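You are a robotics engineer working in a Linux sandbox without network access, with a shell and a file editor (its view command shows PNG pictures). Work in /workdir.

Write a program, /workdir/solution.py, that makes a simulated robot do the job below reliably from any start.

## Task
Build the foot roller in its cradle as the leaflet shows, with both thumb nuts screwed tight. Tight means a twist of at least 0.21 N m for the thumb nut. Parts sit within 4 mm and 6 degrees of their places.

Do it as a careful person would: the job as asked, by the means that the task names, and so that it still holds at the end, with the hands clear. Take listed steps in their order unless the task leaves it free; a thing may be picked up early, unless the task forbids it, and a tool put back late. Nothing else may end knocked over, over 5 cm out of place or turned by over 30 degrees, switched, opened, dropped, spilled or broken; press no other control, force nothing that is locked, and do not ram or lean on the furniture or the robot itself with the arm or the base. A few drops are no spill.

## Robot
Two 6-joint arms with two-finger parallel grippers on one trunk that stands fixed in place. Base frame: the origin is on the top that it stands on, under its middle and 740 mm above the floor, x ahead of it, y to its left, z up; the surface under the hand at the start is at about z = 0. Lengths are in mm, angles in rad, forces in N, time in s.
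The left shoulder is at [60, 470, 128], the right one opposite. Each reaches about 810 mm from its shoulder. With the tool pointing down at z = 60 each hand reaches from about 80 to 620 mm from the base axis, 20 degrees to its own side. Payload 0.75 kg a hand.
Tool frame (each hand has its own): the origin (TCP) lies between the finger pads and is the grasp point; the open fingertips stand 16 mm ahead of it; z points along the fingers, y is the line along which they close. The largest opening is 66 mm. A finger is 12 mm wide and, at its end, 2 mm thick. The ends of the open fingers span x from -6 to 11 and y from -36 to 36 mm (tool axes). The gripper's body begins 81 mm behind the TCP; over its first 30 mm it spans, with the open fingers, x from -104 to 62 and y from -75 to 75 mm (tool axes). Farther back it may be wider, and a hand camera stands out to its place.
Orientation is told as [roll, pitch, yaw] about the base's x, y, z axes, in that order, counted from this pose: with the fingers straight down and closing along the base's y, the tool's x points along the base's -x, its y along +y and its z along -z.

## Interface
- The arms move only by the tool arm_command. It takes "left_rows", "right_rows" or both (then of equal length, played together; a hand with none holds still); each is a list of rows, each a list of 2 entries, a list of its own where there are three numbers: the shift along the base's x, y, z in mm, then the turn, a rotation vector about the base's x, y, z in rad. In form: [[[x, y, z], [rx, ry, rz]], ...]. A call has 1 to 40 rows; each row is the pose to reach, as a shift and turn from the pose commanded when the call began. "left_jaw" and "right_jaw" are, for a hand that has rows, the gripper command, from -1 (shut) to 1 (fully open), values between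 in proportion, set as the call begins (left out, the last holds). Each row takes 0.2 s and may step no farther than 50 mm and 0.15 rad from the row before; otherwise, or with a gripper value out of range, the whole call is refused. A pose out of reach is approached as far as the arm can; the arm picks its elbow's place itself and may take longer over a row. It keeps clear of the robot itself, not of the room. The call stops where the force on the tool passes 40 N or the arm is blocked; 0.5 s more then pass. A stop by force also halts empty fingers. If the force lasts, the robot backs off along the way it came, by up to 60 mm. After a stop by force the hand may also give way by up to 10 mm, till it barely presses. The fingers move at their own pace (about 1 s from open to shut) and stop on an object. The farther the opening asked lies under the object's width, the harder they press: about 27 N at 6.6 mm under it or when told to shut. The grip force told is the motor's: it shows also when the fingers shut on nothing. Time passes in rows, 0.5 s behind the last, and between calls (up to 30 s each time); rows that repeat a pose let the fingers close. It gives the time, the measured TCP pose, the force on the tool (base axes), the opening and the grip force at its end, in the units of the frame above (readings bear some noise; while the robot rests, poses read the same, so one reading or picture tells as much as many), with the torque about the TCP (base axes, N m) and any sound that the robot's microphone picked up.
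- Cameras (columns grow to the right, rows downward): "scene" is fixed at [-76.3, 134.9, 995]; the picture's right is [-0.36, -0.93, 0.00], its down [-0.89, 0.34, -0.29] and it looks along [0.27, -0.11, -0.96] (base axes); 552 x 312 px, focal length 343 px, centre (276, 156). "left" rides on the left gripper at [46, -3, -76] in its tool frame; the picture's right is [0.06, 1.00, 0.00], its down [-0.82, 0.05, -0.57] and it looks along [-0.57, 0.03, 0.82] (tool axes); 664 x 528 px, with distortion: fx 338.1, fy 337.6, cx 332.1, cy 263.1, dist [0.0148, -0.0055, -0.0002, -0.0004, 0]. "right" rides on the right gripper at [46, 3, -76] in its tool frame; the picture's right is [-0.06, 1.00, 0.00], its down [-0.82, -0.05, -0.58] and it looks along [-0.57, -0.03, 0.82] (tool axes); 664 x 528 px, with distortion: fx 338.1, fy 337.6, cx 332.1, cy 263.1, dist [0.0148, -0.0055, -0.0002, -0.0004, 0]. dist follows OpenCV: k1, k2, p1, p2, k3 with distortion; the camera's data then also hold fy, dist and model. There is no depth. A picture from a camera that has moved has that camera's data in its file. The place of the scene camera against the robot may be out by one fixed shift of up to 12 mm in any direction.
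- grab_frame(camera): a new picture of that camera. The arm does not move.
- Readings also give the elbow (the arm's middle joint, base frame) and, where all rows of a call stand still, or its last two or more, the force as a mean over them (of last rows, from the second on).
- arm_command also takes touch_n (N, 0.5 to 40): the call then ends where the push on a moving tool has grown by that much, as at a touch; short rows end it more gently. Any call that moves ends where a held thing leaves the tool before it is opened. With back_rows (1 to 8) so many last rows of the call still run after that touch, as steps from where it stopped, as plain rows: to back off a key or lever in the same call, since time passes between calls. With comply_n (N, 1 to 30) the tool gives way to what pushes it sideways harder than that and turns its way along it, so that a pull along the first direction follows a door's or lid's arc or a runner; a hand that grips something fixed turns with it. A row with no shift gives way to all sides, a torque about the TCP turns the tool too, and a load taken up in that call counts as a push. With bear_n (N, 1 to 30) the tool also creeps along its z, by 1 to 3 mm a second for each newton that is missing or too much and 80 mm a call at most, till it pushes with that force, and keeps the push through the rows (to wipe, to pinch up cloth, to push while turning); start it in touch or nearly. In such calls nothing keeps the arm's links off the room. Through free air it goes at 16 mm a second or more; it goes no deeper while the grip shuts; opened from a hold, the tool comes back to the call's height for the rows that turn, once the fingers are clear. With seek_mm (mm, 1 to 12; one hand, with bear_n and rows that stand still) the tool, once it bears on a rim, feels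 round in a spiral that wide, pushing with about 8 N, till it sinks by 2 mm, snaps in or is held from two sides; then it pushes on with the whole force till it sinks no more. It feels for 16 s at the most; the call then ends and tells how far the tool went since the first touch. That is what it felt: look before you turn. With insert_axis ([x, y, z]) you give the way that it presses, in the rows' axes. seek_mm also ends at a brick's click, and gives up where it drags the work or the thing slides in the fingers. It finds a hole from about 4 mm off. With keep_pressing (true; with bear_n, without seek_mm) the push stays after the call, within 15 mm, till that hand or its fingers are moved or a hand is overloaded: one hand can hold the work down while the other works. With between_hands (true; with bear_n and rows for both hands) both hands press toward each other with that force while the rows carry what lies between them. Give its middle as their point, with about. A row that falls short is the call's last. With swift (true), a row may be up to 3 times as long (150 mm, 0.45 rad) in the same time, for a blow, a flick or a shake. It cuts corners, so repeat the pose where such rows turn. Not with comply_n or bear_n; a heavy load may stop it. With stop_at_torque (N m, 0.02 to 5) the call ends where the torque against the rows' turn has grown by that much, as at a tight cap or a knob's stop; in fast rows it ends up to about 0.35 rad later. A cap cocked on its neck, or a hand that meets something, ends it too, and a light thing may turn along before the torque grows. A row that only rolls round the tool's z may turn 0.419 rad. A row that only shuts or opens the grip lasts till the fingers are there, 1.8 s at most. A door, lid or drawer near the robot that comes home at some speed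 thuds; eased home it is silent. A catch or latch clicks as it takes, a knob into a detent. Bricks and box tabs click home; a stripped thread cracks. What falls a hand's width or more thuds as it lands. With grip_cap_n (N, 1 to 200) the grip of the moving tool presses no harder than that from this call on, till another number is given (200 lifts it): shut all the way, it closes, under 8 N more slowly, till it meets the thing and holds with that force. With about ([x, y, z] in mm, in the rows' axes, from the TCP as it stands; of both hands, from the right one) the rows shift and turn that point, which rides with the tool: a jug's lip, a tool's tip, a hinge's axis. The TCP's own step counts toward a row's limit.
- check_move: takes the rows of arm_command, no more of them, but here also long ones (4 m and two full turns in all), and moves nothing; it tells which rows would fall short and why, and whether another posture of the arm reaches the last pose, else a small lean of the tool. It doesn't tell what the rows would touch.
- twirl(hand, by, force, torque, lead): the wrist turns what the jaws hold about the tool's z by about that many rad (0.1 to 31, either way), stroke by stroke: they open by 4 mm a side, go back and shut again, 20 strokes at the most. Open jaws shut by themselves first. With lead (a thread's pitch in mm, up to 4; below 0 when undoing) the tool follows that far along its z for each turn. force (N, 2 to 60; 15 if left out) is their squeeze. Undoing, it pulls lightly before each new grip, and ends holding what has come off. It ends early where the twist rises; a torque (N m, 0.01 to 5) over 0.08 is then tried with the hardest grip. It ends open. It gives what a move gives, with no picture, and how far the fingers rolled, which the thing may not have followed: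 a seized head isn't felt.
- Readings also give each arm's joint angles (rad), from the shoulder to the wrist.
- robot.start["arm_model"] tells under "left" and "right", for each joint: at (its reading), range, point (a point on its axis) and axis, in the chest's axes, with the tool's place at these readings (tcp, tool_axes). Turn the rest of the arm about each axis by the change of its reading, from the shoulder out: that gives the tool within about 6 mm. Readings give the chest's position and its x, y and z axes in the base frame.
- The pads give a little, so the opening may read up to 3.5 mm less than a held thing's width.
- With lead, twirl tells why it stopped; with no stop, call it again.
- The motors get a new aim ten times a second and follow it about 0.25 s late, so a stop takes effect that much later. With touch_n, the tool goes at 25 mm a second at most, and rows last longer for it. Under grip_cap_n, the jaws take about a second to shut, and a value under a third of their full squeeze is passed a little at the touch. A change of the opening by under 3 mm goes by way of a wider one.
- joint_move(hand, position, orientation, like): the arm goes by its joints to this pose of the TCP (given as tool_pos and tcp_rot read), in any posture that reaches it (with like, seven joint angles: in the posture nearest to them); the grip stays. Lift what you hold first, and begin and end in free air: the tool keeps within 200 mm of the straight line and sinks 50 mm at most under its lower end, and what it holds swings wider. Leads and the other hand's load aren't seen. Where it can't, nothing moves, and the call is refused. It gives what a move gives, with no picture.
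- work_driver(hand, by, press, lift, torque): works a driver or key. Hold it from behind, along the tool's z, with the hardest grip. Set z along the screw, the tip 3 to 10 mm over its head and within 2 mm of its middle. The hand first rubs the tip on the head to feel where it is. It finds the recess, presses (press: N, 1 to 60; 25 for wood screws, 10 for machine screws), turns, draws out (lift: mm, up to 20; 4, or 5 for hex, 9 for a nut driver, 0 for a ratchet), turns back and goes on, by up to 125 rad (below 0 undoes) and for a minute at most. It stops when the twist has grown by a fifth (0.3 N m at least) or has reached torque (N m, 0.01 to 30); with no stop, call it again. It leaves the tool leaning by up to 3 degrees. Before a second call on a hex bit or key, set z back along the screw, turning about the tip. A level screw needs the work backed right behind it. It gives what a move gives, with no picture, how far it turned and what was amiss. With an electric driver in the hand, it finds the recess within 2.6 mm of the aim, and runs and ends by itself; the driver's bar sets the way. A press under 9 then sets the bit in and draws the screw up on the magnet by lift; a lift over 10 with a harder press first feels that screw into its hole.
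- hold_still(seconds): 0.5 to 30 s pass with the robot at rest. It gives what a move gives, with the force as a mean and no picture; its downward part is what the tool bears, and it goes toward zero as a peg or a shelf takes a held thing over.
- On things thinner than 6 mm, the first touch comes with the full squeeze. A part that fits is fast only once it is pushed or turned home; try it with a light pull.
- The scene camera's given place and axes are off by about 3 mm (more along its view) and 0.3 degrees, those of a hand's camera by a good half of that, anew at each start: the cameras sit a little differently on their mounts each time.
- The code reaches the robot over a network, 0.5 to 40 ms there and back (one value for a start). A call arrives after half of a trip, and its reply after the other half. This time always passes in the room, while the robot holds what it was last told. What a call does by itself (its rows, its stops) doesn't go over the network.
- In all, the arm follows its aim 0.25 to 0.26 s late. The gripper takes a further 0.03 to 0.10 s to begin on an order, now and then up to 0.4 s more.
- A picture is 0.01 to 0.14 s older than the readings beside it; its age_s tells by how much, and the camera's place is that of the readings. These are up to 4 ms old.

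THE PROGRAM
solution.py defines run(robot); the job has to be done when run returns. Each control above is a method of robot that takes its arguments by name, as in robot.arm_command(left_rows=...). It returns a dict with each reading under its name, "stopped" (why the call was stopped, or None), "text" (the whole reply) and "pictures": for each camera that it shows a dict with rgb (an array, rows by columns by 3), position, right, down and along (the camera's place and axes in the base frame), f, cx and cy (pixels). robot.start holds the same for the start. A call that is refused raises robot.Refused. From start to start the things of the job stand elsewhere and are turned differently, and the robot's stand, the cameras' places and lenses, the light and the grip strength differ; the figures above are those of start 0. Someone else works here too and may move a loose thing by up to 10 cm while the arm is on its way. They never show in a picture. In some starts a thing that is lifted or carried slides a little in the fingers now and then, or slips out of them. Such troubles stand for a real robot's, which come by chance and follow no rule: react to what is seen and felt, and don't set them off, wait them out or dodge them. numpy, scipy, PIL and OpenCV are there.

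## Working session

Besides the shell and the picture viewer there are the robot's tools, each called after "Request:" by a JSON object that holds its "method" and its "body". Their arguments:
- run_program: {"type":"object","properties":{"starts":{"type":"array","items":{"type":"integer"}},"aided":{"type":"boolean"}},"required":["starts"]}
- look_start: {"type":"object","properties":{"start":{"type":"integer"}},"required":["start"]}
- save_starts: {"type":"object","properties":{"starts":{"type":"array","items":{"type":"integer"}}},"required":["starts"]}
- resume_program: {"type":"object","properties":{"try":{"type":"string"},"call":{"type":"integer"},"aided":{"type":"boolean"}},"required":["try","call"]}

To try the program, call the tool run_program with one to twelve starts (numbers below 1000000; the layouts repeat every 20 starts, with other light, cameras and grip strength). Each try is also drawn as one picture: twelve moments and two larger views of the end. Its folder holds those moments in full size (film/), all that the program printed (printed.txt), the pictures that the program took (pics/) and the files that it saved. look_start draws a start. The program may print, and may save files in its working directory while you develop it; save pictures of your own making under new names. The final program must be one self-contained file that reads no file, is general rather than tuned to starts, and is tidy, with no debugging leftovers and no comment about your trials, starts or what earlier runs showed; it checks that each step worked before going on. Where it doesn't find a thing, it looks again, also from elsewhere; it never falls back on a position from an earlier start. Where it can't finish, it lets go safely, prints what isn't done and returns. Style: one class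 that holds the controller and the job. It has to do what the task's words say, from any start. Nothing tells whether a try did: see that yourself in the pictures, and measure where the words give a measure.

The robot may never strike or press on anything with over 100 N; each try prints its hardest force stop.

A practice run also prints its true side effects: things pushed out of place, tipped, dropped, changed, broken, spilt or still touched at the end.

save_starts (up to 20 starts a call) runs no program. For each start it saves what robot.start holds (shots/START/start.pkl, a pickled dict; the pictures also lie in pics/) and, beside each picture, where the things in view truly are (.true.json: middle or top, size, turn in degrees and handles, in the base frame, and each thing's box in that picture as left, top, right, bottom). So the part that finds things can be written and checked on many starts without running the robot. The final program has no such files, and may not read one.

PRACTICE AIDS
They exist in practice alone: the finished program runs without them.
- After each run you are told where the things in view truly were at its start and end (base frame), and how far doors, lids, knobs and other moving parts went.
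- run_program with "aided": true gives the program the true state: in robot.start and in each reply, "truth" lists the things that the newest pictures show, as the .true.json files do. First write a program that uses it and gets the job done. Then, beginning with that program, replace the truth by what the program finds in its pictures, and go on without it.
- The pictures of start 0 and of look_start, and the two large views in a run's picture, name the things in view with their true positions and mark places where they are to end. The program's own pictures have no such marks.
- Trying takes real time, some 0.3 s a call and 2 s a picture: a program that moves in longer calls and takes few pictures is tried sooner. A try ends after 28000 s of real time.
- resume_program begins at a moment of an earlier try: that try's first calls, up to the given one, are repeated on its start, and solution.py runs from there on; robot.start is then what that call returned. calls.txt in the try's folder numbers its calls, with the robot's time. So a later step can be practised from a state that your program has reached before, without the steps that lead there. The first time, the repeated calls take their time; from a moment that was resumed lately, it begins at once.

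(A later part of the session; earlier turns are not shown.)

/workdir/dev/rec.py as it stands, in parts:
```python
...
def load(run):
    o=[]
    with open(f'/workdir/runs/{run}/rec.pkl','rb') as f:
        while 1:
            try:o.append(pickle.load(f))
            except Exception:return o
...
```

```bash
cd /workdir/dev; cat src/f_handle.py
```

```text
    # ---- Planning grips

    def jaw_gap(self, kind):
        return min(2 * RADIUS[kind] + 20, FULL_OPENING)

    def table_grip(self, hand, kind, at, lean, balls, least=4.0):
        """The best grip, as (merit, grip), for a part that rests on the table or in the holder."""
        bearing, boxes = self.bearing(hand, at[:3, 3]), hand_boxes(self.jaw_gap(kind))
        options = []
        for yaw in np.arange(0, 6.2, np.pi if kind == "cheek" or lies(at) else np.pi / 16):
            tool = at @ grip_on(kind, yaw, lean)
            tool[2, 3] += max(0, 0.8 - apply(tool, finger_hulls(0)[0])[:, 2].min())
            turn = abs(wrap(heading(tool[:, 1]) - np.pi / 2 - bearing))
            if (turn < 2.3 and tool[2, 2] < -0.5 and lowest(boxes[:4], tool) > 6
                    and all(self.reaches(hand, shifted(tool, rise * UP), 2) for rise in (0, 50))):
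                room = min(clearance(boxes, shifted(tool, rise * UP), balls)
                           for rise in (0, 25, 50, 75))
                if room > least:
                    options.append((min(room, 16) - 2 * turn, inv(at) @ tool))
        return max(options, key=lambda option: option[0], default=None)

    def seat_grip(self, hand, kind, place, lean, balls):
        """The best grip, as (merit, grip), for putting a part at its place on the frame."""
        seat = self.frame @ pose(place)
        inward = 0.0 if SIDE[hand] * seat[1, 0] < 0 else np.pi
        turns = np.arange(-2, 2.9, 0.4) if abs(lean) > 0.5 else (0.0, 0.2, 0.4)
        top = GATES[kind][0][0] - place[2] + 16
        options = []
        for turn in turns[:1] if kind == "cheek" else turns:
            grip = grip_on(kind, inward + SIDE[hand] * turn, lean)
            over = shifted(seat @ grip, top * UP)
            if self.reaches(hand, seat @ grip) and self.reaches(hand, over):
                fall = self.free_fall(kind, seat @ grip, balls)
                if fall <= (45 if kind in ("roller", "bead") else 0):
                    strain = max(0, stretch(self.shoulder[hand], over) - 570)
                    options.append((-fall / 10 - 3 * abs(turn) - strain / 4, grip))
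        return max(options, key=lambda option: option[0], default=None)

    def free_fall(self, kind, seated, balls):
        """How far over its seated pose the hand has to stop and open."""
        boxes = hand_boxes(2 * RADIUS[kind] + 10)
        return next((rise + 3 for rise in range(60, -1, -3)
                     if clearance(boxes, shifted(seated, rise * UP), balls) < 4), 0)

    def plan_carry(self, hand, part, place, spot):
        """Ways for a hand to take a part to a place on the frame, or to a spot on the table."""
        kind, balls = part.kind, self.obstacles(hand, without=[part], other_hand=False)
        halfway = (tilt(part.pose) + (0 if spot is None else tilt(spot))) / 2
        if halfway < 0.2:
            leans = (0.0,) if kind == "nut" and spot is None else LEANS
        elif kind == "axle" or spot is not None:
            leans = [side * (halfway + more) for more in (0, -0.1, 0.1, 0.2) for side in (-1, 1)]
        else:
            return []
        ends = [part.pose]
        if lies(part.pose) and kind != "nut":
            ends.append(part.pose @ pose(HEIGHT[kind] * UP, rot((np.pi, 0, 0))))
        plans = []
        for lean, at in [(lean, at) for lean in leans for at in ends]:
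            pick = self.table_grip(hand, kind, at, lean, balls)
            put = pick and (self.seat_grip(hand, kind, place, lean, balls) if spot is None
                            else self.table_grip(hand, kind, spot, lean, balls))
            if put:
                plans.append(SimpleNamespace(hand=hand, part=part, at=at, spot=spot, pick=pick[1],
                                             put=put[1], merit=pick[0] + put[0] - 30 * abs(lean)))
            if len(plans) == 3:
                break
        return plans

    def best_plan(self, parts, place=None, spot=None):
        plans = [plan for part in parts for hand in HANDS
                 for plan in self.plan_carry(hand, part, place, spot)]
        return max(plans, key=lambda plan: plan.merit, default=None)

    def free_spots(self, part):
        """Poses on the bare table between the arms where a part could stand, the best first."""
        balls = self.obstacles("left", without=[part], other_hand=False)
        boxes = part_boxes(part.kind) + [[(-20, -20, 0), (20, 20, 130)]]
        yaws = np.arange(0, np.pi, np.pi / 4) if part.kind == "cheek" else (0,)
        spots = [flat_pose(x, y, yaw) for x in range(110, 440, 30) for y in range(-300, 301, 30)
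                 for yaw in yaws]
        rooms = [clearance(boxes, spot, balls) for spot in spots]
        merits = [room - 0.05 * norm(spot[:2, 3] - part.pose[:2, 3]) - 0.1 * abs(spot[1, 3])
                  for room, spot in zip(rooms, spots)]
        return [spots[index] for index in np.argsort(merits)[::-1] if rooms[index] > 0]

    def plan_relay(self, parts, place):
        """How to set one of the parts down where a hand can then take it to its place."""
        for part in sorted(parts, key=lambda part: abs(part.pose[1, 3])):
            for spot in self.free_spots(part)[:80]:
                onward = self.best_plan([SimpleNamespace(kind=part.kind, pose=spot)], place)
                if onward and self.reaches(onward.hand, shifted(spot @ onward.pick, 50 * UP), 12):
                    if plan := self.best_plan([part], spot=spot):
                        return plan
        return None

    # ---- Picking up and setting down

    def look_closely(self, plan):
        """Looks at a part from just above its grip, to see where exactly it is by now."""
        hand, part = plan.hand, plan.part
        rise = max(50, HEIGHT[part.kind] - GRIP[part.kind][1] + 25)
        self.travel(hand, shifted(plan.at @ plan.pick, rise * UP), FULL_OPENING)
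        view = self.look(hand)
        stocked = part.kind == "axle" and not lies(plan.at)
        outline = stocked_axle_outline if stocked else part_outline(part.kind)
        turnable = part.kind == "cheek" or lies(plan.at)
        fit = fit_outline([view], outline, plan.at, (4, 4, 0.4, 1e-3, 1e-3, 0.06 * turnable + 1e-3),
                          (18, 12, 7, 4, 3), pivot=middle(part), slack=1.8)
        LOG('close',part.kind,fit.count,fit.share,gap(plan.at,fit.pose)[:3],fit.pose[:3,3],TRUTH(part.kind,fit.pose[:3,3]))#DEV
        SHOW('close',view,(outline,fit.pose,()))#DEV
        if fit.count < 20 or fit.share < 0.4:
            self.forget(part)
            raise RuntimeError(f"the {part.kind} is not where it was")
        plan.at = part.pose = fit.pose

    def reach_down(self, hand, tool, in_tool, **options):
        """Brings the tool down to a pose near the table, minding one of its points."""
        goal = tool @ pose(in_tool)
        self.move(hand, shifted(tool, 7 * UP), step=14, **options)
        self.steer(hand, pose(in_tool), goal, 0.8)
        if self.sink(hand, in_tool, goal[2, 3])[2] > goal[2, 3] + 5:
            raise RuntimeError("something is in the way over the table")

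    def pick(self, plan):
        """Grips a part and lifts it clear."""
        hand, part = plan.hand, plan.part
        tool = part.pose @ plan.pick
        self.reach_down(hand, tool, GRIP[part.kind][0], opening=self.jaw_gap(part.kind))
        self.set_jaws(hand, 0, grip_cap_n=200)
        LOG('grip',gap(tool,self.tool(hand))[:3],self.opening(hand),self.reading[hand+'_finger_force'])#DEV
        in_tool = centred(inv(self.tool(hand)) @ part.pose, part.kind)
        self.forget(part)
        self.held[hand] = SimpleNamespace(kind=part.kind, in_tool=in_tool, plan=plan)
        self.check_hold(hand)
        self.move(hand, shifted(tool, 45 * UP), step=9)
        self.check_hold(hand)

    def set_down(self, hand, spot, grip):
        """Puts the held part on a spot of the table."""
        self.travel(hand, self.carrying(hand, shifted(spot, 45 * UP), grip))
        self.measure_held(hand, self.look(hand))
        held = self.held[hand]
        self.reach_down(hand, self.carrying(hand, spot, grip), held.in_tool[:3, 3])
        self.loose.append(SimpleNamespace(kind=held.kind, pose=spot, score=1.0))
        self.let_go(hand, self.tool(hand)[2, 3] + 55)

    def check_hold(self, hand):
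        if not self.holds(hand):
            raise RuntimeError(f"the {self.held[hand].kind} is not in the fingers")

    def holds(self, hand):
        held = self.held[hand]
        return bool(held) and -5 < self.opening(hand) - 2 * RADIUS[held.kind] < 3

    def held_pose(self, hand):
        return self.tool(hand) @ self.held[hand].in_tool

    # ---- Putting a part in its place

    def assembly_outline(self, eye):
        return frame_outline(eye, [(part.kind, part.place) for part in self.built])

    def measure_held(self, hand, view):
        self.check_hold(hand)
        held = self.held[hand]
        pads = apply(view.tool, GRIP[held.kind][0])
        fits = [fit_outline([view], part_outline(held.kind), view.tool @ held.in_tool,
                            np.array([2, 0.7, 1.5, 0.005, 0.03, 0.005]) * (wide, 1, wide, 1, wide, 1),
                            reaches, pivot=pads, axes=view.tool[:3, :3], slack=1.8)
                for wide, reaches in ((1, (10, 6, 4, 3)), (3, (36, 28, 20, 12, 8, 5, 3)))]
        fit = fits[1] if fits[1].count > 1.1 * fits[0].count else fits[0]
        LOG('held',[f.count for f in fits],fit.share,gap(held.in_tool,inv(view.tool)@fit.pose)*[1,1,1,1e3,1e3,1e3],fit.pose[:3,3],TRUTH(held.kind,fit.pose[:3,3]))#DEV
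        if fit.share > 0.4:
            held.in_tool = inv(view.tool) @ fit.pose

    def sight(self, hand, entry):
        """Measures the held part, and the frame as this hand has it, in one picture."""
        view = self.look(hand)
        self.measure_held(hand, view)
        rods = part_rods(self.held[hand].kind, self.held_pose(hand), 1.5)
        fit = fit_outline([view], self.assembly_outline, self.frame,
                          (0.8, 0.8, 0.4, 0.002, 0.002, 0.003), (6, 4, 3), rods,
                          pivot=apply(self.frame, entry))
        LOG('sight',fit.count,fit.share,apply(fit.pose,entry)-apply(self.frame,entry),gap(self.frame,fit.pose)[3:]*1e3)#DEV
        SHOW('sight',view,(part_outline(self.held[hand].kind),self.held_pose(hand),()),(self.assembly_outline,fit.pose,rods))#DEV
        return fit.pose if fit.count > 30 and fit.share > 0.45 else self.frame

    def carrying(self, hand, at, grip):
        """The tool's pose that stands the held part upright at a pose, turned as in the grip."""
        held = self.held[hand]
        if held.kind == "cheek":
            turn = np.pi * (inv(held.in_tool)[1, 1] * grip[1, 1] < 0)
        else:
            turn = heading(grip[:, 1]) - heading(inv(held.in_tool)[:, 1])
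        return at @ flat_pose(0, 0, turn) @ inv(held.in_tool)

    def lower_in(self, plan, place):
        """Carries the held part over its place and feels it through its gates."""
        hand, kind = plan.hand, plan.part.kind
        entry = np.r_[place[:2], GATES[kind][0][0]]
        ahead = -unit(plan.put[:3, 0] * (1, 1, 0))
        lookout = entry + LOOKOUT[kind][0] * ahead + LOOKOUT[kind][1] * UP
        self.travel(hand, self.within_reach(
            hand, self.carrying(hand, self.frame @ pose(lookout), plan.put)))
        frame = self.sight(hand, entry)
        self.move(hand, self.carrying(hand, frame @ pose(entry + 14 * UP), plan.put), step=14)
        depth = 2.0 if kind == "nut" else 3.5
        for height, catch in GATES[kind]:
            gate, misses = frame @ pose((*place[:2], height)), []
            while self.held_pose(hand)[2, 3] > height - depth or misses:
                self.move(hand, self.carrying(hand, shifted(gate, 7 * UP), plan.put), step=8)
                self.hover(hand, self.held[hand].in_tool[:3, 3], height + 3)
                if misses:
                    self.measure_held(hand, self.look(hand))
                in_tool, aim = self.held[hand].in_tool, next_try(misses, catch)
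                self.steer(hand, in_tool, gate @ pose(aim), 0.45 * catch, POST_AT * (kind == "cheek"))
                landing = apply(inv(gate), self.sink(hand, in_tool[:3, 3], height - depth - 2.4, 2.4))
                LOG('sunk',aim[:2],landing,tilt(self.held_pose(hand)),self.preload(hand),TRUTH(kind,gate[:3,3]))#DEV
                if landing[2] < -depth:
                    break
                misses.append(landing)
                if len(misses) > 9:
                    raise RuntimeError(f"the {kind} does not go in")
        if kind == "nut":
            return frame
        seated = self.carrying(hand, frame @ pose(place), plan.put)
        fall = self.free_fall(kind, seated, self.obstacles(hand))
        self.move(hand, shifted(seated, fall * UP), step=8)
        if self.sink(hand, self.held[hand].in_tool[:3, 3], place[2] + fall)[2] > place[2] + fall + 4:
            raise RuntimeError(f"the {kind} does not go down to its place")
        LOG('down',fall,(inv(frame@pose(place))@self.held_pose(hand))[:3,3],self.preload(hand),TRUTH(kind,self.held_pose(hand)[:3,3]))#DEV
        return frame

    def rise(self, hand, height):
        tool = self.tool(hand)
        if tool[2, 3] < height - 5:
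            way = [shifted(tool, share * (height - tool[2, 3]) * UP) for share in (0.3, 0.6, 1)]
            self.move(hand, *[self.within_reach(hand, stop, 0) for stop in way], step=20)

    def let_go(self, hand, height):
        """Opens the fingers a little and rises straight to a height."""
        easing = shifted(self.aim[hand], np.clip(self.preload(hand) - 3, 0, 30) * UP)
        self.command(hand, [easing] * 3, opening=min(self.opening(hand) + 14, FULL_OPENING))
        self.held[hand] = None
        self.rise(hand, height)
```

```bash
cd /workdir/dev; cat src/g_job.py; cat devlog.py res.py ed.py rec.py; cat ../solution.py
```

```text
    # ---- Screwing a nut down

    def twist(self, hand):
        return self.reading[hand + "_ft_torque"][2]

    def grip_nut(self, hand, squeeze):
        self.set_jaws(hand, 0, grip_cap_n=squeeze)
        if abs(self.opening(hand) - 2 * RADIUS["nut"]) > 5:
            raise RuntimeError("the nut is not on its stud")

    def wind_back(self, hand, goal):
        """Opens, turns the wrist back with the fingertips clear of the cheek, and centres anew."""
        pads = GRIP["nut"][0]
        self.set_jaws(hand, 52, grip_cap_n=200)
        for share in (0.2, 1.0):
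            low = goal[2, 3] - apply(self.tool(hand), pads)[2]
            if abs(low) > 1.5:
                self.command(hand, [shifted(self.aim[hand], np.clip(low, -3, 8) * UP)])
                self.hover(hand, pads, goal[2, 3] - 3.5)
            self.roll(hand, share * (-ROLL_RANGE - self.read_joints(hand)[5]))
        self.steer(hand, pose(pads), goal, 0.8)

    def tighten(self, hand, idle):
        """Turns a snug nut on in small steps; gives the twist reached, less the idle drag."""
        self.grip_nut(hand, 200)
        twists, reached = [0.0, 0.0], []
        for _ in range(22):
            self.roll(hand, 0.025)
            twists.append(self.twist(hand) - idle)
            reached.append(np.mean(twists[-3:]))
            slipping = reached[-1] < max(reached) - 0.05
            if reached[-1] > TIGHTEN_TO - 0.02 or (slipping and max(reached) > 0.12):
                break
        LOG('tighten',idle,np.array(twists[2:]),self.reading[hand+'_finger_force'],TRUTH('nut',self.tool(hand)[:3,3]))#DEV
        return max(reached)

    def screw_down(self, hand, seat):
        """Runs the nut down stroke by stroke till the twist rises, then tightens it."""
        goal, drags = shifted(seat, 17 * UP), [0.09]
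        self.command(hand, [shifted(self.aim[hand], np.clip(self.preload(hand) - 4, 0, 30) * UP)])
        self.held[hand] = None
        self.look(hand)#DEV
        for _ in range(14):
            self.grip_nut(hand, 18)
            snug = self.roll(hand, ROLL_RANGE - self.read_joints(hand)[5], 0.2, stop_at_torque=0.08)
            LOG('stroke',snug,self.twist(hand),self.opening(hand),(apply(self.tool(hand),GRIP['nut'][0])-goal[:3,3]).round(1),'%.1f'%self.preload(hand),(TRUTH('nut',seat[:3,3]) or [0])[1:])#DEV
            if not snug:
                drags.append(self.twist(hand))
            self.wind_back(hand, goal)
            if snug:
                if self.tighten(hand, np.median(drags)) > TIGHT + 0.04:
                    return
                self.wind_back(hand, goal)
        raise RuntimeError("the nut does not get tight")

    # ---- Checking the work

    def shows_seated(self, view, kind, place):
        """Whether a picture shows a part at its place."""
        frame = fit_outline([view], self.assembly_outline, self.frame,
                            (1.5, 1.5, 0.5, 0.003, 0.003, 0.005), (6, 4, 3)).pose
        seat = frame @ pose(place)
        if kind == "bead":
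            facing = 5 * unit((view.camera[:3, 3] - seat[:3, 3]) * (1, 1, 0))
            heights = np.r_[np.linspace(8, HEIGHT[kind] - 6, 10), HEIGHT[kind] + np.arange(7, 12)]
            colours = sample(view.colour, project(view, view.camera,
                                                  seat[:3, 3] + facing + heights[:, None] * UP))
            dark = unlikeness(colours, COLOUR["bead"]) < unlikeness(colours, COLOUR["axle"])
            LOG('seated? bead',place,dark*1)#DEV
            return dark[:10].mean() > 0.6 and dark[10:].mean() < 0.5
        others = [(part.kind, part.place) for part in self.built if norm(part.place - place) > 1]
        others += [("post", (x, 0, 0)) for x in (-POST_AT, POST_AT)]
        rods = sum((part_rods(other, frame @ pose(at), 0) for other, at in others), [])
        fit = fit_outline([view], part_outline(kind), seat, (0.7, 0.7, 1.5, 0.005, 0.005, 0.002),
                          (8, 5, 3), rods, slack=1.5)
        LOG('seated?',kind,place,fit.count,fit.share,gap(seat,fit.pose)[:3])#DEV
        return fit.count > 15 and fit.share > 0.48 and norm(gap(seat, fit.pose)[:3]) < 4

    def inspect(self, hand, kind, place):
        """Looks, from several sides if need be, whether a part sits at its place."""
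        point = apply(self.frame, place if kind == "nut" else (place[0] / 2, 0, 70))
        for angle in CHECK_VIEWS:
            view = self.view_from(hand, point, *angle)
            if view:SHOW('check',view,(self.assembly_outline,self.frame,()))#DEV
            if view and self.shows_seated(view, kind, place):
                return True
        return False

    # ---- Keeping track of the parts

    def known(self, kind):
        return [part for part in self.loose if part.kind == kind]

    def forget(self, part):
        self.loose = [other for other in self.loose if other is not part]
        self.last_seen[part.kind] = middle(part)

    def missing(self, kind):
        """How many parts of a kind are neither built in nor known to lie somewhere."""
        return (sum(step[0] == kind for step in STEPS)
                - sum(part.kind == kind for part in self.loose + self.built))

    def note_parts(self, views, kinds):
        """Takes what these pictures show into the list of loose parts."""
        for kind in kinds:
            for part in self.find_parts(views, kind):
                same = [old for old in self.known(kind) if norm(middle(old) - middle(part)) < 26]
                if part.score > 0.15 or (not same and self.missing(kind) > 0):
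                    self.loose = [old for old in self.loose if not any(old is s for s in same)]
                    self.loose.append(part)
        LOG('stock',[(p.kind[0],*p.pose[:2,3].round().astype(int).tolist(),round(p.score,1),round(tilt(p.pose))) for p in self.loose])#DEV

    def search(self, kind):
        """Looks for missing parts: round where one was last, then all over the table."""
        kinds = KINDS if kind == "axle" else KINDS[1:]
        points = [self.frame[:3, 3] + (x, 0, 0) for x in (90, -110)]
        if kind in self.last_seen:
            points.insert(0, self.last_seen.pop(kind) * (1, 1, 0))
        for point in points:
            hand = "left" if point[1] > 0 else "right"
            self.park(OTHER[hand])
            views = [view for angle in SEARCH_VIEWS if (view := self.view_from(hand, point, *angle))]
            if views:
                self.note_parts(views, kinds)
            if self.missing(kind) <= 0:
                return
        self.park(hand)
        for stations in (SURVEY, WIDER_SURVEY):
            self.note_parts(self.survey(stations), kinds)
            if self.missing(kind) <= 0:
                return

    def take_stock(self):
        views = self.survey(SURVEY)
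        if not self.calibrate_on_frame(views):
            views += self.survey(WIDER_SURVEY)
            if not self.calibrate_on_frame(views):
                raise RuntimeError("the frame is not to be seen")
        self.find_leaflet(views)
        self.note_parts(views, KINDS)

    # ---- The job

    def boxed_in(self, part):
        """Whether what is built before its turn would leave no room to grip a part."""
        earlier = [placed_balls(self.frame @ pose(place), part_balls(kind)) for kind, place in STEPS
                   if KINDS.index(kind) <= KINDS.index(part.kind)][:-1]
        for hand in HANDS:
            balls = np.concatenate([self.obstacles(hand, self.loose, other_hand=False)] + earlier)
            if any(self.table_grip(hand, part.kind, part.pose, lean, balls, 8) for lean in LEANS):
                return False
        return True

    def make_room(self):
        """Moves parts out of the narrow places that the growing roller would shut off."""
        for part in list(self.loose):
            if part.kind != "axle" and tilt(part.pose) < 0.2 and self.boxed_in(part):
                place = [place for kind, place in STEPS if kind == part.kind][-1]
                LOG('BOXED',part.kind,part.pose[:2,3])#DEV
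                if plan := self.plan_relay([part], np.array(place)):
                    self.take(plan)
                    self.set_down(plan.hand, plan.spot, plan.put)

    def take(self, plan):
        LOG('PLAN',plan.part.kind,plan.hand,'lean %.2f'%(np.pi-tilt(plan.pick)),plan.at[:2,3],plan.spot is not None and plan.spot[:2,3])#DEV
        self.park(OTHER[plan.hand])
        self.look_closely(plan)
        self.pick(plan)

    def fetch(self, kind, place):
        """Gets a part into a hand that can fit it, by way of the table if need be."""
        for hand in HANDS:
            if self.held[hand]:
                self.put_back(hand)
        if self.missing(kind) > 0 and (kind in self.last_seen or not self.known(kind)):
            self.search(kind)
        for _ in range(5):
            parts = self.known(kind)
            plan = self.best_plan(parts, place) or self.plan_relay(parts, place)
            if not plan:
                for part in parts:
                    self.forget(part)
                break
            self.take(plan)
            if plan.spot is None:
                return plan
            self.set_down(plan.hand, plan.spot, plan.put)
        raise RuntimeError(f"no {kind} is found within reach")

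    def put_back(self, hand):
        plan = self.held[hand].plan
        self.set_down(hand, plan.at, plan.pick)

    def fit_part(self, kind, place):
        plan = self.fetch(kind, place)
        hand = plan.hand
        try:
            frame = self.lower_in(plan, place)
        except RuntimeError:
            over = norm((self.held_pose(hand)[:3, 3] - apply(self.frame, place))[:2]) < 8
            if self.holds(hand) or not over or kind == "nut":
                raise
        if kind == "nut":
            CHECKPOINT('on stud')#DEV
            self.screw_down(hand, frame @ pose(place))
        self.let_go(hand, 190)
        self.recover()
        part = SimpleNamespace(kind=kind, place=place, pose=self.frame @ pose(place))
        self.built.append(part)
        self.last_seen.pop(kind, None)
        if not self.inspect(hand, kind, place):
            self.built.pop()
            self.last_seen[kind] = middle(part)
            raise RuntimeError(f"the {kind} is not seen at its place")

    def recover(self):
        """Brings the hands into free air, and notes what has left the fingers."""
        for hand in HANDS:
            if self.held[hand] and not self.holds(hand):
                self.last_seen[self.held[hand].kind] = self.held_pose(hand)[:3, 3]
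                self.held[hand] = None
            if self.held[hand]:
                self.rise(hand, 195)
            elif self.tool(hand)[2, 3] < 175:
                self.let_go(hand, 190)
            if hand in self.unsure:
                self.regain_aim(hand)

    def persist(self, action, *arguments):
        """Does something, and does it anew after each setback, within reason."""
        for attempt in range(7):
            try:
                if attempt:
                    self.recover()
                return action(*arguments)
            except (RuntimeError, self.robot.Refused) as setback:
                LOG('SETBACK',setback)#DEV
                trouble = setback
        raise RuntimeError(trouble)

    def stand_back(self):
        for hand in HANDS:
            if self.held[hand]:
                self.put_back(hand)
        for hand in sorted(HANDS, key=lambda hand: abs(self.tool(hand)[1, 3])):
            self.park(hand)

    def build(self):
        try:
            self.persist(self.take_stock)
            CHECKPOINT('stock')#DEV
            self.persist(self.make_room)
            for kind, place in STEPS:
                self.persist(self.fit_part, kind, np.array(place, float))
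                CHECKPOINT(kind)#DEV
            print("The foot roller is built and both thumb nuts are tight.")
        except RuntimeError as trouble:
            left = ", ".join(kind for kind, _ in STEPS[len(self.built):])
            print(f"Not done ({trouble}). Still to be fitted: {left}.")
        try:
            self.persist(self.recover)
            self.persist(self.stand_back)
        except RuntimeError as trouble:
            print(f"The hands could not be drawn back ({trouble}).")


def run(robot):
    FootRollerBuilder(robot).build()
import numpy as np, cv2, pickle, os, time
np.set_printoptions(suppress=True,precision=2,linewidth=200,legacy='1.25')
S={'b':None,'f':None,'k':0,'show':True}
NAMES={'axle':'axle','roller':'ribbed roller','bead':'fluted bead','nut':'thumb nut','cheek':'upper cheek','frame':'roller frame','holder':'axle holder'}
def attach(b,path='log.txt'):
    S['b']=b;S['f']=open(path,'w') if path else None
def LOG(*a):
    b=S['b']
    if b is None:return
    t='[%d %.0f] '%(getattr(b.robot,'n',0),b.reading['time'])+' '.join(('%.2f'%x if isinstance(x,float) else str(x)) for x in a)
    if S['f']:S['f'].write(t+'\n');S['f'].flush()
    else:print(t)
def TRUTH(kind,near):
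    b=S['b'];T=getattr(b.robot,'truth',None) if b else None
    if not T:return None
    c=[t for t in T if t['name']==NAMES[kind]]
    if not c:return None
    t=min(c,key=lambda t:np.linalg.norm(np.array(t['centre'][:2]+t['foot_top_z'][:1])-np.asarray(near)[:3]))
    return (t['centre'],t['yaw'],t['tilt'],t['foot_top_z'])
def SHOW(name,view,*items):
    """items: (outline, pose, rods)"""
    if S['b'] is None or not S['show']:return
    import core
    im=np.ascontiguousarray((view.light**(1/2.2)*255).astype(np.uint8)[...,::-1])
    im=cv2.resize(im,None,fx=2,fy=2,interpolation=cv2.INTER_CUBIC)
    cols=[(0,255,0),(255,255,0),(255,0,255),(0,255,255)]
    for k,(outline,T,rods) in enumerate(items):
        eye=view.camera[:3,3]
        e=outline(core.apply(np.linalg.inv(T),eye));e[:,0]=core.apply(T,e[:,0]);e=core.unhidden(eye,e,rods)
        for p in core.project(view,view.camera,e[:,0]):
            cv2.circle(im,tuple(int(round(v)) for v in p*2+.5),1,cols[k%4],-1)
    cv2.imwrite('v%04d_%s.jpg'%(S['b'].robot.n,name),im[::-1,::-1],[1,88])
def CHECKPOINT(tag):
    b=S['b']
    if b is None:return
    d={k:v for k,v in b.__dict__.items() if k not in('robot','reading')}
    pickle.dump(d,open('state_%d.pkl'%b.robot.n,'wb'));LOG('CHECKPOINT',tag)
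import glob,pickle
from core import *
from rec import *
import devlog
def resume(robot,run,call):
    log=load(run)
    class R: start=unpack(log[0][2])
    b=FootRollerBuilder(R)
    n0=max(n for n in (int(p.split('_')[-1][:-4]) for p in glob.glob(f'/workdir/runs/{run}/state_*.pkl')) if n<=call)
    b.__dict__.update(pickle.load(open(f'/workdir/runs/{run}/state_{n0}.pkl','rb')))
    for name,k,r in log[n0+1:call+1]:
        for h in HANDS:
            if h+'_rows' in k:
                b.reading=r;b.aim[h]=b.unsagged(h) if r['stopped'] else nudged(b.aim[h],np.ravel(k[h+'_rows'][-1]))
    b.reading=[r for _,_,r in log[:call+1] if 'left_tool_pos' in r][-1]
    b.robot=Rec(robot);devlog.attach(b)
    return b
"""dev: edit helpers"""
import glob
def _find(a):
    hits=[p for p in sorted(glob.glob('/workdir/dev/src/*.py')) if a in open(p).read()]
    assert len(hits)==1 and open(hits[0]).read().count(a)==1,(a,hits)
    return hits[0],open(hits[0]).read()
def sub(a,b):
    p,s=_find(a);open(p,'w').write(s.replace(a,b))
def span(a,z,b):
    p,s=_find(a);i=s.index(a);j=s.index(z,i+1) if z else len(s);open(p,'w').write(s[:i]+b+s[j:])
"""dev: record / replay proxy"""
import pickle,time,cv2,numpy as np
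def pack(r):
    r=dict(r)
    r['pictures']={k:dict(p,rgb=cv2.imencode('.png',np.asarray(p['rgb']))[1]) for k,p in r.get('pictures',{}).items()}
    return r
def unpack(r):
    r=dict(r)
    r['pictures']={k:dict(p,rgb=cv2.imdecode(p['rgb'],1)) for k,p in r.get('pictures',{}).items()}
    return r
class Rec:
    def __init__(s,robot):
        s.r=robot;s.start=robot.start;s.Refused=robot.Refused;s.f=open('rec.pkl','wb');s.n=0;s.truth=robot.start.get('truth')
        pickle.dump(('start',{},pack(robot.start)),s.f)
    def __getattr__(s,name):
        def call(**k):
            s.n+=1
            r=getattr(s.r,name)(**k);pickle.dump((name,k,pack(r)),s.f);s.f.flush();s.truth=r.get('truth');return r
        return call
def load(run):
    o=[]
    with open(f'/workdir/runs/{run}/rec.pkl','rb') as f:
        while 1:
            try:o.append(pickle.load(f))
            except Exception:return o
class Replay:
    class Refused(Exception):pass
    def __init__(s,run):
        s.log=load(run);s.start=unpack(s.log[0][2]);s.n=0;s.truth=s.start.get('truth')
    def __getattr__(s,name):
        def call(**k):
            s.n+=1
            if s.n>=len(s.log):raise EOFError
            n,kk,r=s.log[s.n]
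            assert n==name,(s.n,n,name)
            s.truth=r.get('truth');return unpack(r)
        return call
import sys,os; sys.path.insert(0,'/workdir/dev')
from core import *
from rec import *
import devlog
def run(robot):
    b=FootRollerBuilder(Rec(robot));devlog.attach(b);b.build()
```

```bash
cd /workdir/runs; grep -n "SETBACK\|NOTE\|STOPPED" 013_start39/log.txt | cut -c1-220 | head -40; echo; awk -F'[][ ]' '$2>=395 && $2<=480' 013_start39/log.txt | cut -c1-260
```

```text
5:[46 97] SETBACK the axle is not where it was
124:[305 429] NOTE heard: thud
125:[305 429] STOPPED stopped in row 10 (right hand): the held thing left the tool; the commanded pose is now the measured one [264.9  -37.46 205.5 ]
126:[305 429] SETBACK stopped in row 10 (right hand): the held thing left the tool; the commanded pose is now the measured one
173:[440 594] SETBACK the nut is not on its stud
184:[475 640] NOTE heard: thud
186:[477 644] SETBACK the nut is not on its stud
204:[527 715] NOTE heard: thud
206:[533 724] SETBACK the nut is not on its stud
212:[556 777] SETBACK the nut is not where it was
220:[625 929] SETBACK the nut is not where it was
228:[693 1071] STOPPED stopped in row 5 (right hand): the force on the tool passed its limit at 50 N (the readings are from after the stop); the commanded pose is now the measured one [132.18 -52.2   65.15]
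229:[693 1071] SETBACK stopped in row 5 (right hand): the force on the tool passed its limit at 50 N (the readings are from after the stop); the commanded pose is now the measured one
233:[699 1079] SETBACK the nut is not where it was

[395 550] steer 9 [0.57 0.08] turn 0.0 z 4.80
[397 552] sunk [0. 0.] [ 1.1  -0.18 -0.81] 0.01 13.48 ([282.0, -50.0, 159.0], 71.0, 1, [149.0, 170.0])
[399 553] held [26, 24] 0.96 [-0.05  0.06 -0.2  -0.06 -6.6   0.  ] [287.49 -51.71 157.18] ([283.0, -50.0, 169.0], 71.0, 0, [158.0, 179.0])
[410 561] steer 11 [ 0.66 -0.21] turn 0.0 z 10.80
[412 563] sunk [-0.25  0.  ] [ 1.63  0.08 -0.81] 0.01 13.44 ([282.0, -50.0, 159.0], 72.0, 1, [148.0, 170.0])
[414 564] held [26, 24] 0.96 [-0.03 -0.    0.01 -0.03 -3.89 -0.  ] [287.95 -53.73 157.21] ([284.0, -52.0, 169.0], 72.0, 1, [158.0, 180.0])
[425 572] steer 11 [-0.23  0.57] turn 0.0 z 10.90
[427 574] sunk [-0.25  0.  ] [-0.28 -0.18 -3.41] 0.02 9.92 ([282.0, -53.0, 157.0], 74.0, 1, [146.0, 168.0])
[427 574] CHECKPOINT on stud
[431 582] stroke False 0.10 28.60 [0.5 0.3 5.3] 6.3 (-121.0, 1, [148.0, 170.0])
[439 592] steer 3 [0.12 0.24] turn 0.0 z -1.80
[440 594] SETBACK the nut is not on its stud
[442 597] PLAN nut right lean 0.00 [ 498.78 -331.24] False
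[444 604] close nut 52 1.00 [-2.7   0.18 -0.54] [ 496.07 -331.06   -0.47] ([493.0, -331.0, 11.0], 28.0, 0, [0.0, 21.0])
[446 606] steer 1 [0.12 0.79] turn 0.0 z 9.50
[448 608] grip [-1.03 -0.34 -0.81] 28.40 31.60
[451 615] held [27, 27] 0.96 [-0.84  1.03  1.26 -0.23 -5.69 -0.06] [287.14 -25.02 166.99] ([283.0, -23.0, 178.0], 106.0, 1, [168.0, 189.0])
[451 615] sight 21 0.16 [-1.67 -0.62  0.04] [0.25 0.05 4.67]
[465 626] steer 11 [-0.92 -1.42] turn 0.0 z 6.20
[467 627] sunk [0. 0.] [-0.39  0.69 -4.67] 0.03 8.64 ([281.0, -52.0, 155.0], 107.0, 2, [144.0, 166.0])
[467 627] CHECKPOINT on stud
[471 634] stroke False 0.00 28.40 [-1.4  0.   3.7] 6.1 (-89.0, 4, [145.0, 169.0])
[475 640] NOTE heard: thud
[476 641] steer 1 [-0.12  0.17] turn 0.0 z -2.80
[477 644] SETBACK the nut is not on its stud
```

```bash
cd /workdir/runs; for s in 22 24 25 26 29 33 34 36 37; do echo "== $s"; grep "tighten" 013_start$s/log.txt | cut -c1-250; done; head -5 013_start39/calls.txt
```

```text
== 22
[412 634] tighten 0.09 [0.1  0.11 0.13 0.16 0.14 0.15 0.15 0.14 0.09 0.11 0.08] 32.50 ([330.0, -103.0, 150.0], -83.0, 0, [140.0, 161.0])
[438 657] tighten 0.09 [0.07 0.12 0.11 0.13 0.07 0.15 0.14 0.09 0.05 0.07] 33.20 ([330.0, -103.0, 150.0], -80.0, 0, [140.0, 161.0])
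[475 688] tighten 0.09 [0.03 0.05 0.1  0.08 0.12 0.06 0.04 0.03 0.07 0.1  0.09 0.11 0.12 0.12 0.15 0.21 0.18 0.25 0.22 0.26 0.26 0.31] 33.00 ([330.0, -103.0, 151.0], -91.0, 0, [140.0, 161.0])
[578 882] tighten 0.11 [0.13 0.15 0.14 0.15 0.12 0.18 0.2  0.23 0.28 0.21 0.23 0.27 0.31 0.34] 32.20 ([331.0, 63.0, 151.0], 163.0, 0, [140.0, 161.0])
== 24
[502 710] tighten 0.09 [0.11 0.03 0.09 0.11 0.16 0.14 0.16 0.18 0.17 0.23 0.28 0.21 0.24 0.31 0.31 0.35] 32.60 ([279.0, -53.0, 151.0], -67.0, 1, [140.0, 161.0])
[583 887] tighten 0.09 [0.16 0.18 0.1  0.12 0.07] 32.70 ([280.0, 113.0, 150.0], -7.0, 0, [140.0, 161.0])
[603 906] tighten 0.09 [0.22 0.26 0.26 0.29 0.25 0.26 0.23 0.25 0.19 0.11] 33.10 ([280.0, 113.0, 150.0], -17.0, 0, [140.0, 161.0])
== 25
[421 615] tighten 0.11 [0.11 0.11 0.16 0.12 0.17 0.19 0.24 0.22 0.21 0.26 0.34 0.28] 31.40 ([280.0, -53.0, 150.0], 21.0, 0, [140.0, 161.0])
[537 826] tighten 0.08 [ 0.02 -0.01 -0.02  0.09  0.11  0.1   0.11  0.1   0.14  0.12  0.2   0.14  0.15  0.18  0.27  0.2   0.29  0.28  0.33] 31.10 ([281.0, 113.0, 151.0], -54.0, 0, [140.0, 161.0])
== 26
[530 707] tighten 0.10 [ 0.11  0.09  0.16  0.1  -0.05  0.    0.05  0.08  0.14  0.16  0.14  0.19  0.2   0.25  0.23  0.23  0.28  0.32  0.28] 33.80 ([330.0, -103.0, 150.0], 30.0, 0, [140.0, 161.0])
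[625 850] tighten 0.10 [ 0.03  0.01  0.03  0.04  0.04 -0.    0.01  0.04 -0.02  0.01  0.04  0.01  0.01 -0.    0.01 -0.01 -0.    0.04  0.01 -0.04  0.01  0.01] 32.60 ([332.0, 63.0, 156.0], 142.0, 1, [145.0, 167.0])
[684 976] tighten 0.10 [0.11 0.14 0.14 0.2  0.18 0.2  0.18 0.23 0.24 0.28 0.25 0.31 0.35] 33.40 ([333.0, 63.0, 151.0], 83.0, 1, [140.0, 162.0])
== 29
[418 610] tighten 0.07 [0.12 0.1  0.16 0.16 0.18 0.17 0.19 0.17 0.17 0.25 0.24 0.25 0.31 0.29 0.36] 28.00 ([280.0, -52.0, 151.0], -68.0, 0, [141.0, 162.0])
[530 816] tighten 0.10 [0.18 0.16 0.15 0.21 0.2  0.21 0.22 0.18 0.14 0.14] 27.80 ([281.0, 113.0, 151.0], -113.0, 0, [140.0, 161.0])
[546 832] tighten 0.10 [0.2  0.27 0.26 0.28 0.33 0.33] 28.50 ([281.0, 113.0, 151.0], -119.0, 0, [140.0, 161.0])
== 33
[428 620] tighten 0.09 [0.17 0.14 0.12 0.14 0.11 0.01] 27.30 ([280.0, -53.0, 150.0], 13.0, 0, [140.0, 161.0])
[454 644] tighten 0.09 [0.18 0.15 0.19 0.19 0.14 0.13 0.13 0.11] 27.50 ([280.0, -53.0, 150.0], 10.0, 0, [140.0, 161.0])
[859 1275] tighten 0.09 [0.2  0.18 0.23 0.26 0.19 0.18 0.18 0.17] 27.20 ([280.0, -53.0, 150.0], 5.0, 0, [140.0, 161.0])
[879 1294] tighten 0.09 [0.22 0.27 0.25 0.31 0.32] 27.10 ([280.0, -53.0, 151.0], 2.0, 0, [140.0, 161.0])
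== 34
[392 592] tighten 0.10 [0.13 0.13 0.13 0.14 0.18 0.2  0.2  0.25 0.23 0.29 0.31 0.32] 32.70 ([280.0, -53.0, 150.0], 27.0, 0, [140.0, 161.0])
[492 786] tighten 0.09 [0.16 0.19 0.24 0.21 0.24 0.25 0.28 0.29 0.29 0.34] 32.90 ([282.0, 113.0, 151.0], -126.0, 1, [140.0, 162.0])
== 36
[459 649] tighten 0.09 [0.18 0.17 0.23 0.19 0.24 0.26 0.17 0.21 0.23 0.18 0.08] 30.80 ([330.0, -103.0, 150.0], 60.0, 0, [140.0, 161.0])
[474 664] tighten 0.09 [0.24 0.31 0.28 0.35] 31.20 ([330.0, -103.0, 150.0], 56.0, 0, [140.0, 161.0])
[603 875] tighten 0.09 [ 0.06 -0.01  0.01  0.06  0.12  0.13  0.14  0.23  0.16  0.21  0.2   0.26  0.24  0.24  0.3   0.29  0.29] 31.60 ([331.0, 63.0, 151.0], 129.0, 0, [140.0, 161.0])
== 37
[408 617] tighten 0.10 [0.   0.07 0.13 0.12 0.15 0.15 0.18 0.19 0.21 0.18 0.23 0.25 0.28 0.29 0.3 ] 33.60 ([179.0, -53.0, 151.0], 115.0, 0, [140.0, 161.0])
[516 816] tighten 0.10 [0.13 0.13 0.16 0.15 0.19 0.21 0.17 0.21 0.24 0.25 0.24 0.3  0.28 0.31] 32.70 ([182.0, 113.0, 151.0], -23.0, 1, [140.0, 162.0])
1 2.2 s arm_command
2 2.2 s grab_frame
3 4.2 s arm_command
4 4.2 s grab_frame
5 7.6 s arm_command
```

```bash
cd /workdir/dev; cat > tw.py <<'EOF'
import sys
from rec import *
from core import *
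np.set_printoptions(suppress=True,precision=2,linewidth=220,legacy='1.25')
run,a,b=sys.argv[1],int(sys.argv[2]),int(sys.argv[3])
L=load(run)
for n in range(a,b+1):
    name,k,r=L[n]
    if name!='arm_command':print(n,name);continue
    h='left' if 'left_rows' in k else 'right'
    p=np.array(r[h+'_tool_pos'])
    T=[t for t in r.get('truth') or [] if t['name']=='thumb nut']
    F=[t for t in r.get('truth') or [] if t['name']=='roller frame']
    t=min(T,key=lambda t:np.linalg.norm(np.array(t['centre'])-p)) if T else None
    print(n,h[0],len(k[h+'_rows']),np.ravel(k[h+'_rows'][-1]),k.get(h+'_jaw',''),'| pos',p,'q',np.array(r[h+'_joint angles'])[[4,5,6]].round(3).tolist(),'F',r[h+'_ft_force'],'T',r[h+'_ft_torque'],'op',r[h+'_opening'],t and (t['centre'],t['yaw'],t['tilt']),F and (F[0]['yaw'],F[0]['tilt']),'STOP' if r['stopped'] else '')
EOF
python tw.py 013_start22 392 413; python tw.py 013_start33 414 429
```

```text
392 r 30 [ 0.    0.    0.   -0.02  0.03  0.47]  | pos [ 330.2 -100.3  159.3] q [-0.075, 1.529, 2.899] F [1.9, 2.6, 1.9] T [0.0, 0.26, 0.09] op 28.3 ([330.0, -103.0, 151.0], -124.0, 0) (-90.0, 0) 
393 r 3 [0. 0. 0. 0. 0. 0.] 0.5757575757575757 | pos [330.7 -99.3 159.3] q [-0.075, 1.524, 2.899] F [2.1, 3.2, 0.6] T [-0.07, 0.0, 0.0] op 51.7 ([330.0, -103.0, 151.0], -124.0, 0) (-90.0, 0) 
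394 r 3 [ 0.    0.    0.   -0.06  0.07  1.16]  | pos [330.  -99.  159.2] q [-0.072, 1.525, 1.747] F [1.1, 2.0, 1.2] T [-0.03, -0.01, -0.08] op 51.7 ([330.0, -103.0, 151.0], -124.0, 0) (-90.0, 0) 
395 r 12 [ 0.    0.    0.    0.08 -0.09 -1.63]  | pos [ 330.4 -100.1  159.3] q [-0.073, 1.527, -2.897] F [1.9, 3.2, 0.3] T [0.0, 0.06, -0.03] op 51.7 ([330.0, -103.0, 151.0], -124.0, 0) (-90.0, 0) 
396 r 3 [0. 0. 0. 0. 0. 0.] -1.0 | pos [ 329.9 -100.2  159.3] q [-0.073, 1.529, -2.908] F [2.4, 1.8, 2.0] T [-0.11, 0.02, -0.05] op 28.9 ([330.0, -103.0, 151.0], -124.0, 0) (-90.0, 0) 
397 r 30 [ 0.    0.    0.   -0.02  0.03  0.47]  | pos [ 331.  -100.6  159.2] q [-0.077, 1.529, 2.559] F [-2.9, -2.5, 0.1] T [0.03, -0.16, -0.18] op 28.8 ([330.0, -103.0, 151.0], -75.0, 0) (-90.0, 0) STOP
398 r 3 [0. 0. 0. 0. 0. 0.] 0.5757575757575757 | pos [ 331.2 -100.1  159.1] q [-0.075, 1.525, 2.552] F [1.2, 2.2, 0.7] T [-0.1, 0.03, -0.05] op 51.6 ([330.0, -103.0, 150.0], -74.0, 0) (-90.0, 0) 
399 r 3 [ 0.    0.    0.   -0.06  0.06  1.09]  | pos [ 330.7 -100.8  159.2] q [-0.075, 1.531, 1.466] F [-0.7, -2.6, -0.8] T [0.04, -0.06, -0.02] op 51.6 ([330.0, -103.0, 150.0], -74.0, 0) (-90.0, 0) 
400 r 11 [ 0.    0.    0.    0.1  -0.11 -1.91]  | pos [330.6 -99.9 159.1] q [-0.073, 1.525, -2.902] F [0.0, -0.1, -0.5] T [0.05, -0.06, -0.05] op 51.6 ([330.0, -103.0, 150.0], -74.0, 0) (-90.0, 0) 
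401 r 3 [0. 0. 0. 0. 0. 0.] -1.0 | pos [330.4 -99.  159. ] q [-0.072, 1.524, -2.909] F [-0.2, 0.5, 0.9] T [0.2, -0.08, 0.01] op 28.9 ([330.0, -103.0, 150.0], -74.0, 0) (-90.0, 0) 
402 r 1 [ 0.    0.    0.    0.   -0.   -0.02]  | pos [330.3 -99.  159. ] q [-0.072, 1.524, -2.902] F [0.4, 0.6, 0.8] T [0.16, 0.0, 0.19] op 28.9 ([330.0, -103.0, 150.0], -75.0, 0) (-90.0, 0) 
403 r 1 [ 0.    0.    0.    0.   -0.   -0.02]  | pos [330.2 -99.  159. ] q [-0.072, 1.524, -2.868] F [1.8, 1.9, 0.9] T [0.21, 0.26, 0.2] op 29.2 ([330.0, -103.0, 151.0], -77.0, 0) (-90.0, 0) 
404 r 1 [ 0.    0.    0.    0.   -0.   -0.02]  | pos [330.2 -99.  159. ] q [-0.072, 1.524, -2.852] F [1.2, 1.5, 1.4] T [0.08, 0.11, 0.22] op 29.2 ([330.0, -103.0, 151.0], -78.0, 0) (-90.0, 0) 
405 r 1 [ 0.    0.    0.    0.   -0.   -0.02]  | pos [330.  -98.9 159. ] q [-0.072, 1.524, -2.829] F [1.4, 0.9, 0.7] T [0.09, 0.09, 0.25] op 29.2 ([330.0, -103.0, 151.0], -79.0, 0) (-90.0, 0) 
406 r 1 [ 0.    0.    0.    0.   -0.   -0.02]  | pos [330.1 -98.9 159. ] q [-0.072, 1.524, -2.8] F [-1.9, -0.7, 0.1] T [0.1, -0.12, 0.23] op 29.2 ([330.0, -103.0, 150.0], -80.0, 0) (-90.0, 0) 
407 r 1 [ 0.    0.    0.    0.   -0.   -0.02]  | pos [330.2 -98.8 159. ] q [-0.072, 1.524, -2.773] F [2.3, 1.7, 0.8] T [0.06, 0.21, 0.24] op 29.2 ([330.0, -103.0, 150.0], -81.0, 0) (-90.0, 0) 
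408 r 1 [ 0.    0.    0.    0.   -0.   -0.02]  | pos [330.3 -98.8 158.9] q [-0.072, 1.522, -2.754] F [1.9, 4.3, 4.2] T [-0.11, 0.13, 0.24] op 28.9 ([330.0, -103.0, 150.0], -82.0, 0) (-90.0, 0) 
409 r 1 [ 0.    0.    0.    0.   -0.   -0.02]  | pos [330.  -98.9 158.9] q [-0.07, 1.524, -2.728] F [-0.5, -0.7, -0.4] T [0.14, -0.01, 0.23] op 28.9 ([330.0, -103.0, 150.0], -82.0, 0) (-90.0, 0) 
410 r 1 [ 0.    0.    0.    0.   -0.   -0.02]  | pos [330.2 -98.8 158.9] q [-0.072, 1.52, -2.697] F [2.8, 4.3, 5.1] T [-0.05, 0.25, 0.18] op 28.8 ([330.0, -103.0, 150.0], -82.0, 0) (-90.0, 0) 
411 r 1 [ 0.    0.    0.    0.   -0.   -0.02]  | pos [329.9 -98.9 158.9] q [-0.07, 1.522, -2.67] F [0.7, -0.8, -0.3] T [0.16, -0.01, 0.2] op 28.8 ([330.0, -103.0, 150.0], -83.0, 0) (-90.0, 0) 
412 r 1 [ 0.    0.    0.    0.   -0.   -0.02]  | pos [329.5 -99.  159. ] q [-0.072, 1.524, -2.641] F [-2.0, -2.8, -0.2] T [0.24, 0.14, 0.17] op 28.7 ([330.0, -103.0, 150.0], -83.0, 0) (-90.0, 0) 
413 r 3 [0. 0. 0. 0. 0. 0.] 0.5757575757575757 | pos [329.  -99.9 159.2] q [-0.073, 1.529, -2.639] F [-3.8, -3.6, -2.0] T [0.08, -0.05, 0.01] op 51.8 ([330.0, -103.0, 150.0], -83.0, 0) (-90.0, 0) 
414 r 3 [0. 0. 0. 0. 0. 0.] -1.0 | pos [282.6 -55.  168.5] q [0.002, 1.627, -2.909] F [1.7, 0.7, 3.2] T [-0.09, 0.05, 0.02] op 28.7 ([281.0, -53.0, 151.0], -32.0, 0) (-90.0, 0) 
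415 r 30 [0.   0.   0.   0.01 0.02 0.47]  | pos [282.5 -55.3 167.1] q [0.002, 1.62, 2.588] F [1.9, 4.1, 3.4] T [-0.1, 0.02, -0.23] op 28.7 ([281.0, -53.0, 151.0], 15.0, 0) (-90.0, 0) STOP
416 r 3 [0. 0. 0. 0. 0. 0.] 0.5757575757575757 | pos [282.8 -54.1 166.8] q [0.002, 1.616, 2.583] F [2.2, 4.4, 1.7] T [-0.03, 0.03, -0.07] op 51.5 ([280.0, -53.0, 150.0], 16.0, 0) (-90.0, 0) 
417 r 3 [0.   0.   0.   0.02 0.04 1.1 ]  | pos [283.3 -54.3 166.3] q [0.0, 1.613, 1.491] F [3.5, 5.4, 2.6] T [-0.05, 0.07, -0.07] op 51.5 ([280.0, -53.0, 150.0], 16.0, 0) (-90.0, 0) 
418 r 11 [ 0.    0.    0.   -0.04 -0.07 -1.89]  | pos [281.6 -56.6 166.5] q [0.003, 1.625, -2.901] F [-1.1, -1.5, -1.5] T [-0.01, -0.02, -0.06] op 51.5 ([280.0, -53.0, 150.0], 16.0, 0) (-90.0, 0) 
419 r 1 [ 1.03  0.81 -0.05  0.   -0.01 -0.  ]  | pos [282.2 -55.1 166.3] q [0.003, 1.616, -2.909] F [-2.1, -4.5, -2.3] T [0.05, -0.04, -0.05] op 51.5 ([280.0, -53.0, 150.0], 16.0, 0) (-90.0, 0) 
420 r 1 [ 0.62 -0.35  0.   -0.   -0.   -0.  ]  | pos [282.3 -55.  166.4] q [0.003, 1.616, -2.911] F [-0.2, 0.4, -0.5] T [-0.11, -0.02, -0.06] op 51.5 ([280.0, -53.0, 150.0], 16.0, 0) (-90.0, 0) 
421 r 1 [ 0.54 -0.43  0.01 -0.   -0.   -0.  ]  | pos [283.5 -55.3 166.4] q [-0.003, 1.614, -2.911] F [-0.6, -1.8, 0.1] T [-0.07, 0.11, 0.01] op 51.5 ([280.0, -53.0, 150.0], 16.0, 0) (-90.0, 0) 
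422 r 3 [0. 0. 0. 0. 0. 0.] -1.0 | pos [283.1 -54.9 166.4] q [-0.002, 1.614, -2.911] F [-0.3, 1.3, 0.3] T [0.03, 0.02, 0.01] op 29.1 ([281.0, -53.0, 151.0], 16.0, 0) (-90.0, 0) 
423 r 1 [ 0.    0.    0.   -0.   -0.   -0.02]  | pos [283.1 -54.9 166.4] q [-0.002, 1.614, -2.906] F [1.0, 0.8, 1.1] T [0.03, 0.0, 0.26] op 29.1 ([281.0, -53.0, 151.0], 15.0, 0) (-90.0, 0) 
424 r 1 [ 0.    0.    0.   -0.   -0.   -0.02]  | pos [283.  -54.8 166.4] q [-0.002, 1.614, -2.882] F [-0.2, -0.5, 1.1] T [0.09, -0.05, 0.23] op 29.1 ([281.0, -53.0, 151.0], 14.0, 0) (-90.0, 0) 
425 r 1 [ 0.    0.    0.   -0.   -0.   -0.02]  | pos [282.8 -54.6 166.4] q [0.0, 1.614, -2.848] F [1.7, 3.4, 1.2] T [-0.02, 0.21, 0.21] op 29.1 ([280.0, -53.0, 150.0], 13.0, 0) (-90.0, 0) 
426 r 1 [ 0.    0.    0.   -0.   -0.   -0.02]  | pos [282.9 -54.6 166.4] q [0.0, 1.614, -2.831] F [1.1, 0.7, -0.1] T [-0.05, 0.08, 0.23] op 29.1 ([280.0, -53.0, 150.0], 13.0, 0) (-90.0, 0) 
427 r 1 [ 0.    0.    0.   -0.   -0.   -0.02]  | pos [282.9 -54.6 166.4] q [0.0, 1.614, -2.801] F [0.0, 0.3, 0.7] T [-0.02, 0.07, 0.2] op 29.1 ([280.0, -53.0, 150.0], 13.0, 0) (-90.0, 0) 
428 r 1 [ 0.    0.    0.   -0.   -0.   -0.02]  | pos [283.1 -54.5 166.4] q [0.0, 1.613, -2.775] F [0.4, 0.6, 1.0] T [0.01, 0.1, 0.1] op 28.6 ([280.0, -53.0, 150.0], 13.0, 0) (-90.0, 0) 
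429 r 3 [0. 0. 0. 0. 0. 0.] 0.5757575757575757 | pos [283.2 -54.5 166.4] q [0.0, 1.613, -2.773] F [1.2, 0.9, -0.4] T [-0.02, 0.07, 0.05] op 51.8 ([280.0, -53.0, 150.0], 13.0, 0) (-90.0, 0) 
```

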